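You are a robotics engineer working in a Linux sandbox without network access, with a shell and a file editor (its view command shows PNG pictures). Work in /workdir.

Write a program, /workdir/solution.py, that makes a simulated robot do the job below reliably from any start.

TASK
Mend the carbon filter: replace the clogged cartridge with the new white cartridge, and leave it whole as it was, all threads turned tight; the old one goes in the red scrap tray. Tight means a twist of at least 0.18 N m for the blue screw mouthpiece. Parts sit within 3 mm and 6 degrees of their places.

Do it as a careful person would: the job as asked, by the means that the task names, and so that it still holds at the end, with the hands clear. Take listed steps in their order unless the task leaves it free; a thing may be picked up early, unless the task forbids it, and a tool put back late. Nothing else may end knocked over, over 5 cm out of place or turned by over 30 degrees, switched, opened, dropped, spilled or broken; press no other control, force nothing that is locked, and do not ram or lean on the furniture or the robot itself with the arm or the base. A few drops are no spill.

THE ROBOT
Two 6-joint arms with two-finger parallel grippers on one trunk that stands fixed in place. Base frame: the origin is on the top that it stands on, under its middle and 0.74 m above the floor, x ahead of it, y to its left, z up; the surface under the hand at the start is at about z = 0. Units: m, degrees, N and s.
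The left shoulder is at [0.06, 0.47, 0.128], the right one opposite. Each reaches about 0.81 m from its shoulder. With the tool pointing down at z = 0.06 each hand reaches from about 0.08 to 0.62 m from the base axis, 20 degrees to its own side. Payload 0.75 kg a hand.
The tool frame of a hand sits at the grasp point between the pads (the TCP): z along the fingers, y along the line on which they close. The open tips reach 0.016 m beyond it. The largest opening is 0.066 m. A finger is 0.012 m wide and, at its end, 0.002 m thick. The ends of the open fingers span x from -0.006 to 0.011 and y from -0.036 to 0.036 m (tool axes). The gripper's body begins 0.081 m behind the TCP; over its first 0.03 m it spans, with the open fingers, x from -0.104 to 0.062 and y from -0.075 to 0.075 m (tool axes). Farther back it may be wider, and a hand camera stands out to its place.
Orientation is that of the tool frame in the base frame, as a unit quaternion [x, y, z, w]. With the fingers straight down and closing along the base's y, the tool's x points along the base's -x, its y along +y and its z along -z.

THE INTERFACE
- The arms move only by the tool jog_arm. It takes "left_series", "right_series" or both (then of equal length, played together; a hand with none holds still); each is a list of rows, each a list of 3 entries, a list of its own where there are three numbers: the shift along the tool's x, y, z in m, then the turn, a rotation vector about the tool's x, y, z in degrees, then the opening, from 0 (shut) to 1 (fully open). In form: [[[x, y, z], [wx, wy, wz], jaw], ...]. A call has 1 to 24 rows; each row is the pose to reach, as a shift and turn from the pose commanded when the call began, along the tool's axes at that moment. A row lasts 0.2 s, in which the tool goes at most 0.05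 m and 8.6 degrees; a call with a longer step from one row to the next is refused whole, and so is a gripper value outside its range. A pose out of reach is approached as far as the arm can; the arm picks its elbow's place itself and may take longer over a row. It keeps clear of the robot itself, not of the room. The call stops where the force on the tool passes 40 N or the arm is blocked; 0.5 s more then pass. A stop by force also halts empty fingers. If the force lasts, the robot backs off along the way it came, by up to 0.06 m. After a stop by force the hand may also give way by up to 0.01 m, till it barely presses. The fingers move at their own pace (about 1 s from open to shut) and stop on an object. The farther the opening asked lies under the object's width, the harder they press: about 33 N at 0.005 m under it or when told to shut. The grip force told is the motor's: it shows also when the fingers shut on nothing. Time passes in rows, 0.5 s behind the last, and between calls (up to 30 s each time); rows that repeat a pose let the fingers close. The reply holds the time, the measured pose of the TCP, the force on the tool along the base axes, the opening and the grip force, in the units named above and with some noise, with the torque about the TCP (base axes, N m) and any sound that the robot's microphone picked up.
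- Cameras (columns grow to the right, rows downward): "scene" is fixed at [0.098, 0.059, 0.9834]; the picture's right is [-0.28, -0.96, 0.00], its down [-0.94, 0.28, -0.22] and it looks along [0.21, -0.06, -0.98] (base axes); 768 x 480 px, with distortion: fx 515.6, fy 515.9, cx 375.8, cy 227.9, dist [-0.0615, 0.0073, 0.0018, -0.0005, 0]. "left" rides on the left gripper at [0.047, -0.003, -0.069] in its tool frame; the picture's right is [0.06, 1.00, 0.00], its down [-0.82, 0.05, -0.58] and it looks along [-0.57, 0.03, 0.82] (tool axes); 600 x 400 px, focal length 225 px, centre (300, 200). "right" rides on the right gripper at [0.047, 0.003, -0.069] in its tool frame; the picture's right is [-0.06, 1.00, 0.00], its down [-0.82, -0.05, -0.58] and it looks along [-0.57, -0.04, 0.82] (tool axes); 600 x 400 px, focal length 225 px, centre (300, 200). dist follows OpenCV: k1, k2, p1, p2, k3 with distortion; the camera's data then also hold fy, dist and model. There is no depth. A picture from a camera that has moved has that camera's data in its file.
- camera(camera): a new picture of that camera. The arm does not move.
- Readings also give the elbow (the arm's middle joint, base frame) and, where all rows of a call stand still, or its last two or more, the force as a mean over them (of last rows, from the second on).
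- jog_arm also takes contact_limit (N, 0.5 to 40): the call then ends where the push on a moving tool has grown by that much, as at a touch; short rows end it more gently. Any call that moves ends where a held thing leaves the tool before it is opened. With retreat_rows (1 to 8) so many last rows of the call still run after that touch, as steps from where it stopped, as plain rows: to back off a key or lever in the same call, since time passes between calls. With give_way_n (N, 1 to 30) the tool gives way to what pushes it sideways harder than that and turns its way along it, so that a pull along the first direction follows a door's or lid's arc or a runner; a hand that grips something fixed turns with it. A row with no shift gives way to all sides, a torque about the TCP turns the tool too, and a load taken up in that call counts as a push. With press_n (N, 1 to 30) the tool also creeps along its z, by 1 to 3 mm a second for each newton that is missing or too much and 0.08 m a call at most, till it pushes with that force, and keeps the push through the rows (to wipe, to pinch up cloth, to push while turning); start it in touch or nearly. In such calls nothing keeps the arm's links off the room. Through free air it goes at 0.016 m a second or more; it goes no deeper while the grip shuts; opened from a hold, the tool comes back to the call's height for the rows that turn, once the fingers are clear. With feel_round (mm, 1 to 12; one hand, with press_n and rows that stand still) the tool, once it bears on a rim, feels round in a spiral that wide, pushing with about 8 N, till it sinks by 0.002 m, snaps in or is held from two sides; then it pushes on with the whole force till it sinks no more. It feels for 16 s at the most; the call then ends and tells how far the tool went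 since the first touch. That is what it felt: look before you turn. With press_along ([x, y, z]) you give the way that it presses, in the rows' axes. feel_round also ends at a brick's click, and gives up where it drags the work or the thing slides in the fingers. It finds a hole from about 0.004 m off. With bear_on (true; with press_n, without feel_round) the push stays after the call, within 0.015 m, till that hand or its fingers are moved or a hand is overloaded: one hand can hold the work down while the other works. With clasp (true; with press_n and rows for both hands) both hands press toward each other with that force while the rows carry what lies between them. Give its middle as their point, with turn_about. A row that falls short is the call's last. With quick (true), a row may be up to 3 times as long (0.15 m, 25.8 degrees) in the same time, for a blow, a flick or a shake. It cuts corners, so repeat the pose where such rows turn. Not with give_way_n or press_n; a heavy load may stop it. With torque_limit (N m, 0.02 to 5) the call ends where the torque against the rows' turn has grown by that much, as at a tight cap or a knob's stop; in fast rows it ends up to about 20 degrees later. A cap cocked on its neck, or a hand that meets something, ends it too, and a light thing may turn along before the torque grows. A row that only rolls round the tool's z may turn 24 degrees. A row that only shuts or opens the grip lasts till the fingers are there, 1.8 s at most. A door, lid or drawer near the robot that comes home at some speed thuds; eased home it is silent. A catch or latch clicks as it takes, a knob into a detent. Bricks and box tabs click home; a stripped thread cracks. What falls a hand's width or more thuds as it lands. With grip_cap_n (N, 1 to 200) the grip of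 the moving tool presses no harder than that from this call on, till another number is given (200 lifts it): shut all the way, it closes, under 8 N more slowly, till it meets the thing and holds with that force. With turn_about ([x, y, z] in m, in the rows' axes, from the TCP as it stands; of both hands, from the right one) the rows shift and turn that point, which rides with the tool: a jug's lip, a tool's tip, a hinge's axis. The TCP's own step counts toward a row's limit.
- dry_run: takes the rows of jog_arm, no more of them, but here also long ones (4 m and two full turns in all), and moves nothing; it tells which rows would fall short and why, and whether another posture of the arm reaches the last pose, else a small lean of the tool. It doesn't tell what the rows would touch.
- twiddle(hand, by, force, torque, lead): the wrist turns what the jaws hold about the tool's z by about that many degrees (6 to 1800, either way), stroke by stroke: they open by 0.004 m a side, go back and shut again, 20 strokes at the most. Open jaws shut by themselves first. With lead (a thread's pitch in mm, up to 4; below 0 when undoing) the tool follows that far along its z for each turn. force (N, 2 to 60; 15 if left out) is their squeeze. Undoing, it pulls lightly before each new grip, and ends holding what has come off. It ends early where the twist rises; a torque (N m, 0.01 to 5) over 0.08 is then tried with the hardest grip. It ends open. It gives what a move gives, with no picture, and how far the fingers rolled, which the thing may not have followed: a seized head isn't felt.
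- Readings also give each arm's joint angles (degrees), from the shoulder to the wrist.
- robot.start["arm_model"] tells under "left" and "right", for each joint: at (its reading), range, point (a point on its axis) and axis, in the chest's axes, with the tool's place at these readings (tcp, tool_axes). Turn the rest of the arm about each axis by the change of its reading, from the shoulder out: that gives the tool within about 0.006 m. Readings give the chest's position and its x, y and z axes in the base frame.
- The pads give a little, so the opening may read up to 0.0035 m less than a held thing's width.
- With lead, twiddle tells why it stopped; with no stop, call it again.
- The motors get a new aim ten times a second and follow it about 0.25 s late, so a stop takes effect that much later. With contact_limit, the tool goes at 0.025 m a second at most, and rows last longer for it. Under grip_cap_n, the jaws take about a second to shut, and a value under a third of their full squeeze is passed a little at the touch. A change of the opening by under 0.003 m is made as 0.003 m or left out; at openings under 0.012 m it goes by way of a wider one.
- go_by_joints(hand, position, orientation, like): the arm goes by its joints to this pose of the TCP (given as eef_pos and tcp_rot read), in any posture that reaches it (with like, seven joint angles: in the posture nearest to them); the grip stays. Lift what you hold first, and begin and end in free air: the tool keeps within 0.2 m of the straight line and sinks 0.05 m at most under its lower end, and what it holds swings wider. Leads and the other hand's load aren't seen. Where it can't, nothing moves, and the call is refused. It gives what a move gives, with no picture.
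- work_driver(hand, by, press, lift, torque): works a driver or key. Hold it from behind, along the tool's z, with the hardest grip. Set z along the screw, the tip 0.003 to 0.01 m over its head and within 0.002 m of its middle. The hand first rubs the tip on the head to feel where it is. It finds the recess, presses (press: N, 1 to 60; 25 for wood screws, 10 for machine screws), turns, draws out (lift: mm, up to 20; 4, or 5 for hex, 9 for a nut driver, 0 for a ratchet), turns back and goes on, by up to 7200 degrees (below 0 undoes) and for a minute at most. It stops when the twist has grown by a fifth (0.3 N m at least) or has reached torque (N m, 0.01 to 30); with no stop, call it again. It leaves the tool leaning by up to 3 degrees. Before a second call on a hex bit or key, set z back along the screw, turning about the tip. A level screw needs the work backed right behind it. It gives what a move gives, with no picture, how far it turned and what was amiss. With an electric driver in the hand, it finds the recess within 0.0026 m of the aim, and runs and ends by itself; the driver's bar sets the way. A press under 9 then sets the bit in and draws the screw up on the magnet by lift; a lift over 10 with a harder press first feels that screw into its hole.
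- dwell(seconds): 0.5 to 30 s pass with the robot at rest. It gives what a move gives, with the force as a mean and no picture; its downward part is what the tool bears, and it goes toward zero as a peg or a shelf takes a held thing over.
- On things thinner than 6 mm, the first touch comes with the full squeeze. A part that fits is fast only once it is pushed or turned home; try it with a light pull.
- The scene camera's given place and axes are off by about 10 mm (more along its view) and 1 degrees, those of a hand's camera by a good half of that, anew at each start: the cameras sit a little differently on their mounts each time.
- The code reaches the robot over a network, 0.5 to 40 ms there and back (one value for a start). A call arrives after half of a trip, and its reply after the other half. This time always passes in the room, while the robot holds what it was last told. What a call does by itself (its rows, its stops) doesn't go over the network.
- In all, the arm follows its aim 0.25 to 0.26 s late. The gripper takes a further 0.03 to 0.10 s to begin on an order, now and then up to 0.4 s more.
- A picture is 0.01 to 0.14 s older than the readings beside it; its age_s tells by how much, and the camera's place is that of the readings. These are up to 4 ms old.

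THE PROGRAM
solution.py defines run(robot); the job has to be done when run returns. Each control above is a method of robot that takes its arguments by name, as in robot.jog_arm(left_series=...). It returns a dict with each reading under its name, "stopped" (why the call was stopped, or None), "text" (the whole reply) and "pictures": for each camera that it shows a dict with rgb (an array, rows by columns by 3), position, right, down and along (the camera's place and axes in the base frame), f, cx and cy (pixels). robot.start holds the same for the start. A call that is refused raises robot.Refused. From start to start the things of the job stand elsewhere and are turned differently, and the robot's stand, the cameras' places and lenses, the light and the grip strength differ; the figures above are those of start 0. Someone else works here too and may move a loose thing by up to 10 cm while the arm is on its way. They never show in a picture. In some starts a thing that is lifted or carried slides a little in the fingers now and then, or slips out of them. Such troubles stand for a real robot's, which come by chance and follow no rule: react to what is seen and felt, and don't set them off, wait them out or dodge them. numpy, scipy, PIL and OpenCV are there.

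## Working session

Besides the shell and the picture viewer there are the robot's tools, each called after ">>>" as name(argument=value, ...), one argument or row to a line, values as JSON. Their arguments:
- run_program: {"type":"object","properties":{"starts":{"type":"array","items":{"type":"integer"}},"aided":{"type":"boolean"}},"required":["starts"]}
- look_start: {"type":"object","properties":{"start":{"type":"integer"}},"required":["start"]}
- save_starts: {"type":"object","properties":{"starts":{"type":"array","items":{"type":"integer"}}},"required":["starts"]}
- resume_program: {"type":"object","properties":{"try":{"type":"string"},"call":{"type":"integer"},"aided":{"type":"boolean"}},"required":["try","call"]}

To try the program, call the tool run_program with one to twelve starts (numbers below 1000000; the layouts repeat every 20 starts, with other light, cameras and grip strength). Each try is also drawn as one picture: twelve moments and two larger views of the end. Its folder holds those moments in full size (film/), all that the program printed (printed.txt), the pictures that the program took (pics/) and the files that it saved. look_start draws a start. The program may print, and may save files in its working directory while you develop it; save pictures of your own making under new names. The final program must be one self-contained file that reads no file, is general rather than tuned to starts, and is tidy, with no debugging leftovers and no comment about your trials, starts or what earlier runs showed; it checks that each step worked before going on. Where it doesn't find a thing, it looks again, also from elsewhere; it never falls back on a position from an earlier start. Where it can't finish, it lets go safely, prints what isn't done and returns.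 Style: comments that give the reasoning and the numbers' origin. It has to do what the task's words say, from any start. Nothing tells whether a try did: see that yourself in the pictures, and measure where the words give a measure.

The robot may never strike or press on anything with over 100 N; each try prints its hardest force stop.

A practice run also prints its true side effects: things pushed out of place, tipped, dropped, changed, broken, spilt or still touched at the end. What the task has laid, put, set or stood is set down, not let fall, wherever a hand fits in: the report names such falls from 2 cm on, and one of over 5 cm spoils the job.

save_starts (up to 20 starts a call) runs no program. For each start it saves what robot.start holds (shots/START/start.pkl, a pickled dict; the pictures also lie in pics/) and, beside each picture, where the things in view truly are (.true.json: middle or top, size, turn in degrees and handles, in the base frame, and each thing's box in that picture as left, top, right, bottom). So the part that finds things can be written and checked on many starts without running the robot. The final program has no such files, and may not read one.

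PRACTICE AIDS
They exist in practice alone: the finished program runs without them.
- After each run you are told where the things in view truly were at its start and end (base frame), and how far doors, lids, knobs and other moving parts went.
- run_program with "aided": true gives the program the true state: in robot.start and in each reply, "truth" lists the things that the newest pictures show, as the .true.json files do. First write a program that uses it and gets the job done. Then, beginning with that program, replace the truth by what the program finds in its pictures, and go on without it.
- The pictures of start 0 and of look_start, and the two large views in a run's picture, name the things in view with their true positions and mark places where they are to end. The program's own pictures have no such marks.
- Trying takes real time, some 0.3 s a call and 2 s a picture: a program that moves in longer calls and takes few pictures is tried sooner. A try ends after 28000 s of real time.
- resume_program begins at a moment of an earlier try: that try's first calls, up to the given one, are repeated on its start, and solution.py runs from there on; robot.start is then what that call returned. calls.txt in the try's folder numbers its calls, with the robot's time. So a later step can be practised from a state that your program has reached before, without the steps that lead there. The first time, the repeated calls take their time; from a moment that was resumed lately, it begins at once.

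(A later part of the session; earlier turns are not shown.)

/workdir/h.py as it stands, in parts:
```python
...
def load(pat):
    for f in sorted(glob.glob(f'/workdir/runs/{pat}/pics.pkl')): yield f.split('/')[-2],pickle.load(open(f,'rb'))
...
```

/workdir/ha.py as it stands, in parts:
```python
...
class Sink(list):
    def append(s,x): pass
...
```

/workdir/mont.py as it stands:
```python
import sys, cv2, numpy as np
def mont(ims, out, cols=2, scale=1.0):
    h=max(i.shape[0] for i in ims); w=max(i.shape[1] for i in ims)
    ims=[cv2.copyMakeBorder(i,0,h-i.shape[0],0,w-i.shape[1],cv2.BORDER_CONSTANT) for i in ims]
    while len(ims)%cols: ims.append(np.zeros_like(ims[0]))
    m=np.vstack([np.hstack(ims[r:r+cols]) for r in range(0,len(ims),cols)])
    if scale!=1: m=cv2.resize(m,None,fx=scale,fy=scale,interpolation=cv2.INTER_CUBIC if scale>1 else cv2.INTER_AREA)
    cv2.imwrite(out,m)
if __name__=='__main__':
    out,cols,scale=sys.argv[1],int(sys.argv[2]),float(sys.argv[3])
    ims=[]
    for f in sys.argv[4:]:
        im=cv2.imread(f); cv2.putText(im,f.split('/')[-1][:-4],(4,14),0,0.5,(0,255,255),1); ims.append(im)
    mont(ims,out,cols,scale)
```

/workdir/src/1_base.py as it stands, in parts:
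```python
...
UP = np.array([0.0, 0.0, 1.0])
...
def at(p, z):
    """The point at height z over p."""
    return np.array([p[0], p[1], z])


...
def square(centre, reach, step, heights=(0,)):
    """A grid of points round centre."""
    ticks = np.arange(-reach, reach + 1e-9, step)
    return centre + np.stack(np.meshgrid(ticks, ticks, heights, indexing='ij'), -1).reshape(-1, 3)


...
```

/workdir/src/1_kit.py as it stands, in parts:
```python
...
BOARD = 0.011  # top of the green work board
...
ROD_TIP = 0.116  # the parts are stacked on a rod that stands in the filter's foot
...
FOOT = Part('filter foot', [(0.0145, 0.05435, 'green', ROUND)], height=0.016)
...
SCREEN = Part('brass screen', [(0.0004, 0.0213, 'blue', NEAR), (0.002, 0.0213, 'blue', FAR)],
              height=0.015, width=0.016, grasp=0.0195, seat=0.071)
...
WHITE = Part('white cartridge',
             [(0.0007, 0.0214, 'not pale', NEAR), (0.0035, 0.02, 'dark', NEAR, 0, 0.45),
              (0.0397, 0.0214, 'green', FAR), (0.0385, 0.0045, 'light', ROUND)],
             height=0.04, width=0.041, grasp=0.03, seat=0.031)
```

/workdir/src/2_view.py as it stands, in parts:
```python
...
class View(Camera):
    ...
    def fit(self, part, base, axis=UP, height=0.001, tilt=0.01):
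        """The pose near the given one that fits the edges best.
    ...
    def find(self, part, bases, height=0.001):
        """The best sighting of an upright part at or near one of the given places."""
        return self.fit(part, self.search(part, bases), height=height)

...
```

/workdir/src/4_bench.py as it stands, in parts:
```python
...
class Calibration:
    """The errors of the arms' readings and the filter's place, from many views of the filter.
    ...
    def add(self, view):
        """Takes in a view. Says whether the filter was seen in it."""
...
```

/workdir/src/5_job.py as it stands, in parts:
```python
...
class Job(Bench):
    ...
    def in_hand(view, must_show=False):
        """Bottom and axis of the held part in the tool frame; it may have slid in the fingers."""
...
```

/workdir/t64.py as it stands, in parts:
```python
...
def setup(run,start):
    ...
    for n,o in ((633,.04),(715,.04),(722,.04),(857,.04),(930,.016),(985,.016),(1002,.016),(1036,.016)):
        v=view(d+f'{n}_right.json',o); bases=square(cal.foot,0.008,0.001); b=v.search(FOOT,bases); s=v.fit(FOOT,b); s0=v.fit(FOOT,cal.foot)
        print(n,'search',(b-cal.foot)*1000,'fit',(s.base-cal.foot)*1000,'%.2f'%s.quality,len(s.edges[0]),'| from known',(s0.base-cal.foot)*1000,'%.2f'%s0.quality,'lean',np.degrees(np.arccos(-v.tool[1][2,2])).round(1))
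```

```bash
cd /workdir && cat > seq.py <<'EOF'
import json,glob,sys,numpy as np
np.set_printoptions(suppress=True,precision=3,linewidth=200)
d='/workdir/runs/'+sys.argv[1]; t0,t1=map(float,sys.argv[2:4]); step=float(sys.argv[4]) if len(sys.argv)>4 else 0.012
fs=sorted(glob.glob(d+'/pics/*.json'),key=lambda f:int(f.split('/')[-1].split('_')[0]))[3:]
calls=[l.split() for l in open(d+'/calls.txt')]
cams=[c for c in calls if c[3]=='camera']; last=None; out=[]
for f,c in zip(fs,cams):
    t=float(c[1]); j=json.load(open(f)); p=np.array(j['position']); k=int(c[0])
    if step==0:
        if t0<t<t1 and calls[k-2][3]!='dwell' and calls[k+1][3]!='dwell': out.append(f"{f.split('/')[-1][:-5]}@{t:.0f}{p}")
    elif t0<t<t1 and (last is None or np.linalg.norm(p-last)>step): out.append(f"{f.split('/')[-1][:-5]}@{t:.0f}{p}"); last=p
print(' '.join(out))
EOF
python3 seq.py 042_start323 450 1650 0.015; echo; python3 seq.py 042_start326 600 1050 0.015; echo; python3 seq.py 042_start336 795 1270 0
```

```text
319_left@456[0.273 0.088 0.196] 374_left@525[0.271 0.089 0.242] 389_left@545[0.273 0.089 0.197] 405_left@569[0.272 0.087 0.219] 410_left@575[0.215 0.197 0.128] 416_left@581[0.215 0.197 0.097] 427_left@592[0.216 0.198 0.147] 435_left@600[0.273 0.088 0.214] 447_left@612[0.274 0.087 0.152] 466_left@633[0.272 0.088 0.261] 471_left@638[0.307 0.202 0.17 ] 477_left@645[0.308 0.202 0.136] 488_left@656[0.309 0.205 0.188] 498_right@669[0.271 0.007 0.211] 572_right@778[0.273 0.009 0.152] 585_right@792[0.274 0.01  0.212] 590_right@799[ 0.234 -0.065  0.13 ] 598_right@807[ 0.234 -0.065  0.092] 605_right@814[ 0.235 -0.065  0.118] 616_left@831[0.275 0.089 0.211] 641_left@861[0.275 0.087 0.13 ] 672_left@914[0.274 0.085 0.232] 675_left@918[0.229 0.311 0.236] 678_left@920[0.227 0.313 0.15 ] 685_left@928[0.227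 0.31  0.112] 696_left@940[0.228 0.309 0.252] 705_right@950[ 0.3   -0.155  0.138] 717_right@961[ 0.3   -0.151  0.1  ] 744_right@1011[ 0.303 -0.155  0.131] 749_right@1017[0.273 0.004 0.223] 778_right@1058[0.274 0.01  0.201] 784_right@1063[0.272 0.007 0.185] 822_right@1125[0.272 0.007 0.121] 843_right@1152[ 0.235 -0.065  0.118] 851_right@1160[ 0.235 -0.066  0.092] 863_right@1168[ 0.234 -0.066  0.124] 868_right@1176[0.272 0.01  0.212] 914_right@1246[0.274 0.009 0.196] 921_right@1253[0.274 0.009 0.218] 933_right@1263[0.274 0.01  0.199] 1009_right@1411[0.272 0.007 0.153] 1028_left@1436[0.305 0.203 0.185] 1055_left@1487[0.308 0.203 0.137] 1072_left@1512[0.306 0.202 0.166] 1077_left@1518[0.276 0.087 0.254] 1100_left@1551[0.273 0.087 0.177] 1111_left@1560[0.273 0.086 0.162] 1134_left@1585[0.215 0.196 0.144] 1145_left@1595[0.216 0.199 0.1  ] 1174_left@1646[0.216 0.198 0.129]

492_left@606[0.28  0.003 0.15 ] 506_left@619[0.28  0.002 0.228] 511_left@627[0.24  0.074 0.128] 518_left@634[0.24  0.074 0.091] 525_left@641[0.24  0.074 0.117] 533_left@652[0.28  0.004 0.203] 555_left@673[0.279 0.004 0.118] 585_right@710[ 0.279 -0.089  0.247] 588_right@714[ 0.369 -0.095  0.285] 593_left@722[0.307 0.085 0.289] 597_left@726[0.204 0.048 0.287] 602_right@735[ 0.198 -0.15   0.29 ] 605_right@738[ 0.301 -0.18   0.29 ] 610_left@746[0.27  0.205 0.318] 613_left@749[0.131 0.113 0.326] 619_right@762[ 0.146 -0.09   0.285] 623_right@768[ 0.122 -0.243  0.324] 626_right@772[ 0.263 -0.295  0.321] 631_left@779[0.238 0.22  0.245] 637_left@786[0.277 0.001 0.206] 658_left@812[0.279 0.003 0.118] 682_left@848[0.279 0.004 0.226] 686_left@852[0.235 0.222 0.233] 689_left@855[0.23  0.231 0.138] 696_left@862[0.231 0.232 0.103] 707_left@874[0.237 0.223 0.246] 715_right@885[ 0.201 -0.27   0.15 ] 747_right@944[ 0.206 -0.267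  0.109] 758_right@954[ 0.208 -0.267  0.141] 763_right@960[ 0.28  -0.09   0.228]

628_right@795[ 0.166 -0.186  0.131] 633_right@802[ 0.281 -0.005  0.217] 640_right@809[ 0.284 -0.001  0.223] 645_right@813[0.282 0.    0.214] 699_right@933[ 0.284 -0.002  0.214] 709_right@942[0.285 0.    0.21 ] 715_right@948[ 0.284 -0.002  0.236] 741_right@992[ 0.283 -0.001  0.213] 788_right@1106[ 0.283 -0.003  0.21 ] 814_right@1159[ 0.283 -0.003  0.213] 857_right@1255[ 0.285 -0.     0.2  ] 858_right@1255[ 0.285 -0.     0.2  ] 869_right@1268[ 0.284 -0.003  0.125]
```

>>> save_starts(
  starts=[323],
)

```text
shots/323: start.pkl, pics/000_scene.true.json, pics/000_right.true.json, pics/000_left.true.json
```

```bash
cd /workdir && ls runs/042_start323/pics | sort -n | awk -F_ '$1>=488 && $1<=575' | grep png | tr '\n' ' '; python3 seq.py 042_start323 660 795 0;  python3 seq.py 042_start323 1170 1420 0; python3 - <<'EOF'
import cv2,glob
from mont import mont
ims=[]
fs=sorted(glob.glob('runs/042_start323/pics/*.png'),key=lambda f:int(f.split('/')[-1].split('_')[0]))
sel=[f for f in fs if 498<=int(f.split('/')[-1].split('_')[0])<=575]
pick=[sel[i] for i in sorted(set(int(k*(len(sel)-1)/5) for k in range(6)))]+[f'runs/042_start323/pics/{n}_right.png' for n in (868,914,933)]
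for f in pick:
    im=cv2.imread(f)[:300,100:500].copy(); cv2.putText(im,f.split('/')[-1],(6,20),0,.6,(0,255,255),1); ims.append(im)
mont(ims,'v/a.png',3)
EOF
```

```text
488_left.png 498_right.png 504_right.png 532_right.png 540_right.png 544_right.png 547_right.png 550_right.png 553_right.png 556_right.png 560_right.png 563_right.png 572_right.png 498_right@669[0.271 0.007 0.211] 504_right@674[0.272 0.01  0.209] 532_right@705[0.272 0.011 0.213] 572_right@778[0.273 0.009 0.152] 576_right@781[0.273 0.01  0.152] 585_right@792[0.274 0.01  0.212]
868_right@1176[0.272 0.01  0.212] 883_right@1194[0.272 0.008 0.197] 904_right@1238[0.273 0.008 0.201] 914_right@1246[0.274 0.009 0.196] 921_right@1253[0.274 0.009 0.218] 928_right@1259[0.273 0.009 0.212] 933_right@1263[0.274 0.01  0.199] 958_right@1321[0.272 0.008 0.201] 970_right@1346[0.273 0.008 0.201] 1001_right@1403[0.274 0.011 0.195] 1002_right@1404[0.274 0.011 0.195] 1009_right@1411[0.272 0.007 0.153]
```

View /workdir/v/a.png

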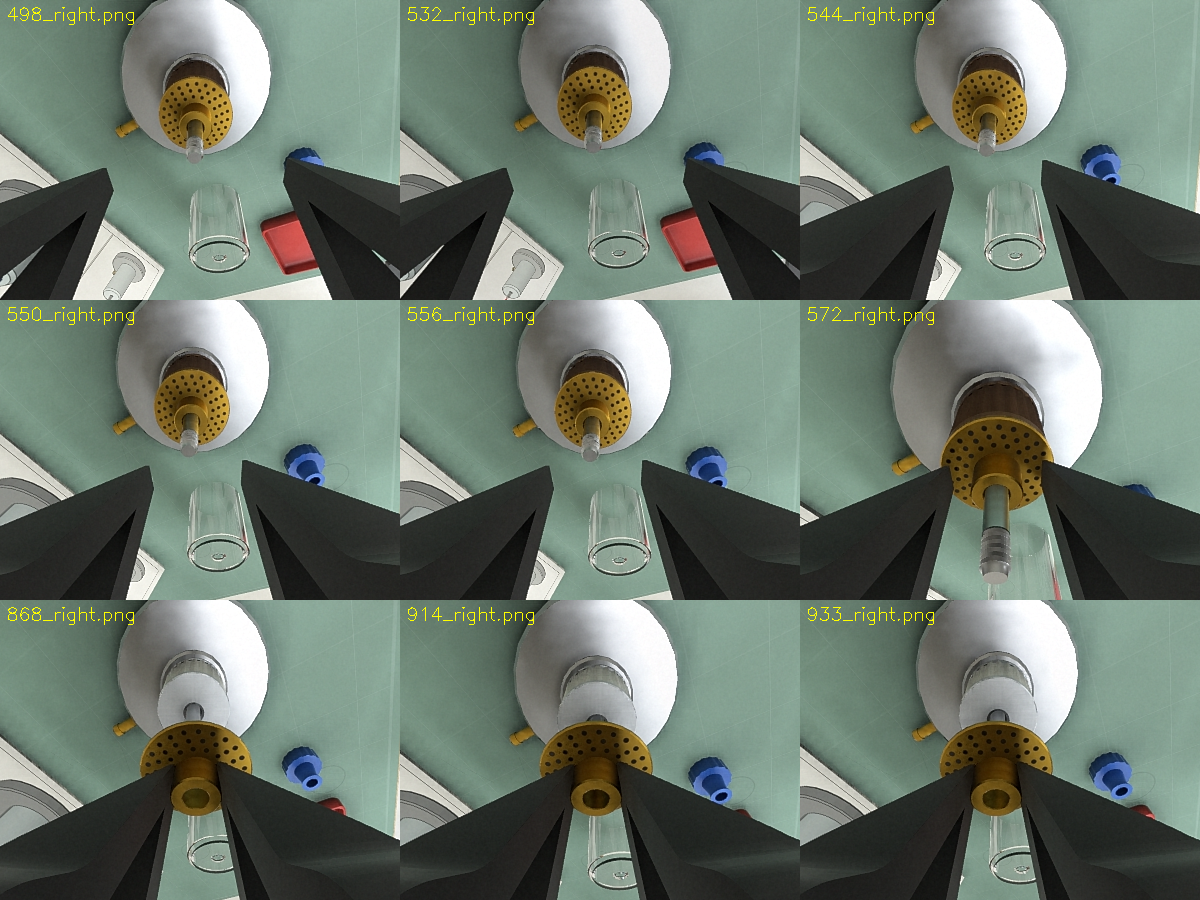

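```bash
cd /workdir && cat > t65.py <<'EOF'
from t64 import *
for start,seqs in ((336,((WHITE,(617,628,633,645,699,709,715,741,788,814,857)),)),(323,((SCREEN,(851,863,868,883,904,914,921,933,958,970,1001)),))):
    arms,fs,view,d=setup('042',start)
    cal=Calibration(list(arms.values()),np.array([0.305,0.052,BOARD]))
    ok=[cal.add(view(f)) for f in fs[8:26]]; foot=cal.foot; print(start,sum(ok),foot*1000)
    for part,ns in seqs:
        a=arms['right']; v=view(d+f'{ns[0]}_right.json',part.width); s=v.find(part,square(at(a.p,BOARD),0.005,0.001,(-0.002,0,0.002)))
        a.held=part; a.hold=a.R.T@(s.base-a.p),a.R.T@UP
        for n in ns[1:]:
            v=view(d+f'{n}_right.json',part.width); h=Job.in_hand(v)
            s=v.find(FOOT,square(foot,0.008,0.001)); s0=v.fit(FOOT,foot)
            if n!=ns[1]: foot=at(max(s,s0,key=lambda s:s.quality).base,BOARD)
            hole=a.p+a.R@(h[0]+part.hole*h[1])
            print(n,'search',s.base[:2]*1000,'%.2f'%s.quality,'known',s0.base[:2]*1000,'%.2f'%s0.quality,'hold',h[0]*1000,'hole-tip',(hole-at(foot,ROD_TIP))*1000)
EOF
python3 t65.py
```

```text
336 18 [307.01  52.45  11.  ]
628 search [305.02  48.87] 0.83 known [305.03  48.95] 0.83 hold [ 6.54 -0.55 28.48] hole-tip [-118.05 -177.4   -73.58]
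633 search [307.48  53.54] 0.48 known [307.5   53.56] 0.48 hold [ 4.06 -0.82 32.53] hole-tip [-0.02  1.06  8.29]
645 search [307.37  54.19] 0.50 known [307.38  54.19] 0.50 hold [ 4.16 -0.78 32.37] hole-tip [-1.49  4.17  4.02]
699 search [307.42  54.02] 0.58 known [307.45  54.03] 0.58 hold [ 4.13 -0.83 32.45] hole-tip [1.43 2.3  3.26]
709 search [307.52  53.83] 0.55 known [307.56  53.84] 0.56 hold [ 4.14 -0.84 32.4 ] hole-tip [ 1.39  2.84 -1.85]
715 search [307.48  54.43] 0.52 known [307.47  54.4 ] 0.52 hold [ 4.02 -0.84 32.49] hole-tip [ 1.4   2.96 26.34]
741 search [307.32  53.91] 0.60 known [307.32  53.91] 0.60 hold [ 4.01 -0.82 32.55] hole-tip [-0.19  3.11  1.71]
788 search [307.43  54.03] 0.50 known [307.44  54.03] 0.52 hold [ 4.09 -0.8  32.47] hole-tip [-0.43  1.43 -0.92]
814 search [307.68  54.58] 0.54 known [307.66  54.59] 0.52 hold [ 4.11 -0.83 32.45] hole-tip [-0.07  0.73  2.88]
857 search [307.07  54.12] 0.54 known [307.09  54.14] 0.52 hold [ 4.31 -0.77 32.13] hole-tip [  1.09   0.64 -12.45]
323 18 [297.55  52.72  11.  ]
863 search [296.32  51.63] 0.83 known [296.33  51.64] 0.83 hold [ 2.68  0.56 19.15] hole-tip [-100.31  -78.84  -73.01]
868 search [297.21  52.41] 0.58 known [297.21  52.41] 0.58 hold [ 2.68  0.56 19.43] hole-tip [-0.65  2.13 14.26]
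883 search [297.46  53.75] 0.58 known [297.47  53.75] 0.58 hold [ 2.66  0.55 19.57] hole-tip [-0.61 -0.84 -0.14]
904 search [296.97  52.48] 0.60 known [296.97  52.48] 0.60 hold [ 2.67  0.57 19.39] hole-tip [0.83 1.32 3.72]
914 search [297.93  53.96] 0.59 known [297.97  53.98] 0.59 hold [ 2.86  0.57 18.72] hole-tip [-0.06 -0.58 -1.49]
921 search [297.65  53.79] 0.63 known [297.65  53.8 ] 0.63 hold [ 2.85  0.59 18.71] hole-tip [ 1.46  1.09 21.84]
933 search [297.55  53.74] 0.57 known [297.56  53.75] 0.57 hold [ 2.83  0.59 18.76] hole-tip [1.12 0.42 2.48]
958 search [297.84  53.97] 0.64 known [297.84  53.97] 0.64 hold [ 2.84  0.6  18.71] hole-tip [-1.29 -1.45  3.72]
970 search [297.78  53.53] 0.59 known [297.78  53.52] 0.59 hold [ 2.83  0.59 18.69] hole-tip [ 0.12 -0.79  3.8 ]
1001 search [298.06  54.14] 0.68 known [298.06  54.14] 0.68 hold [ 2.82  0.6  18.66] hole-tip [-0.63 -0.96 -3.5 ]
```

```bash
cd /workdir && cmp solution.py final_042.py && echo identical && python3 -m py_compile solution.py && echo compiles && wc -l solution.py && grep -nE "open\(|truth|pickle|DEV|np\.load|imread|imwrite" solution.py | head -20
```

```text
identical
compiles
1437 solution.py
```

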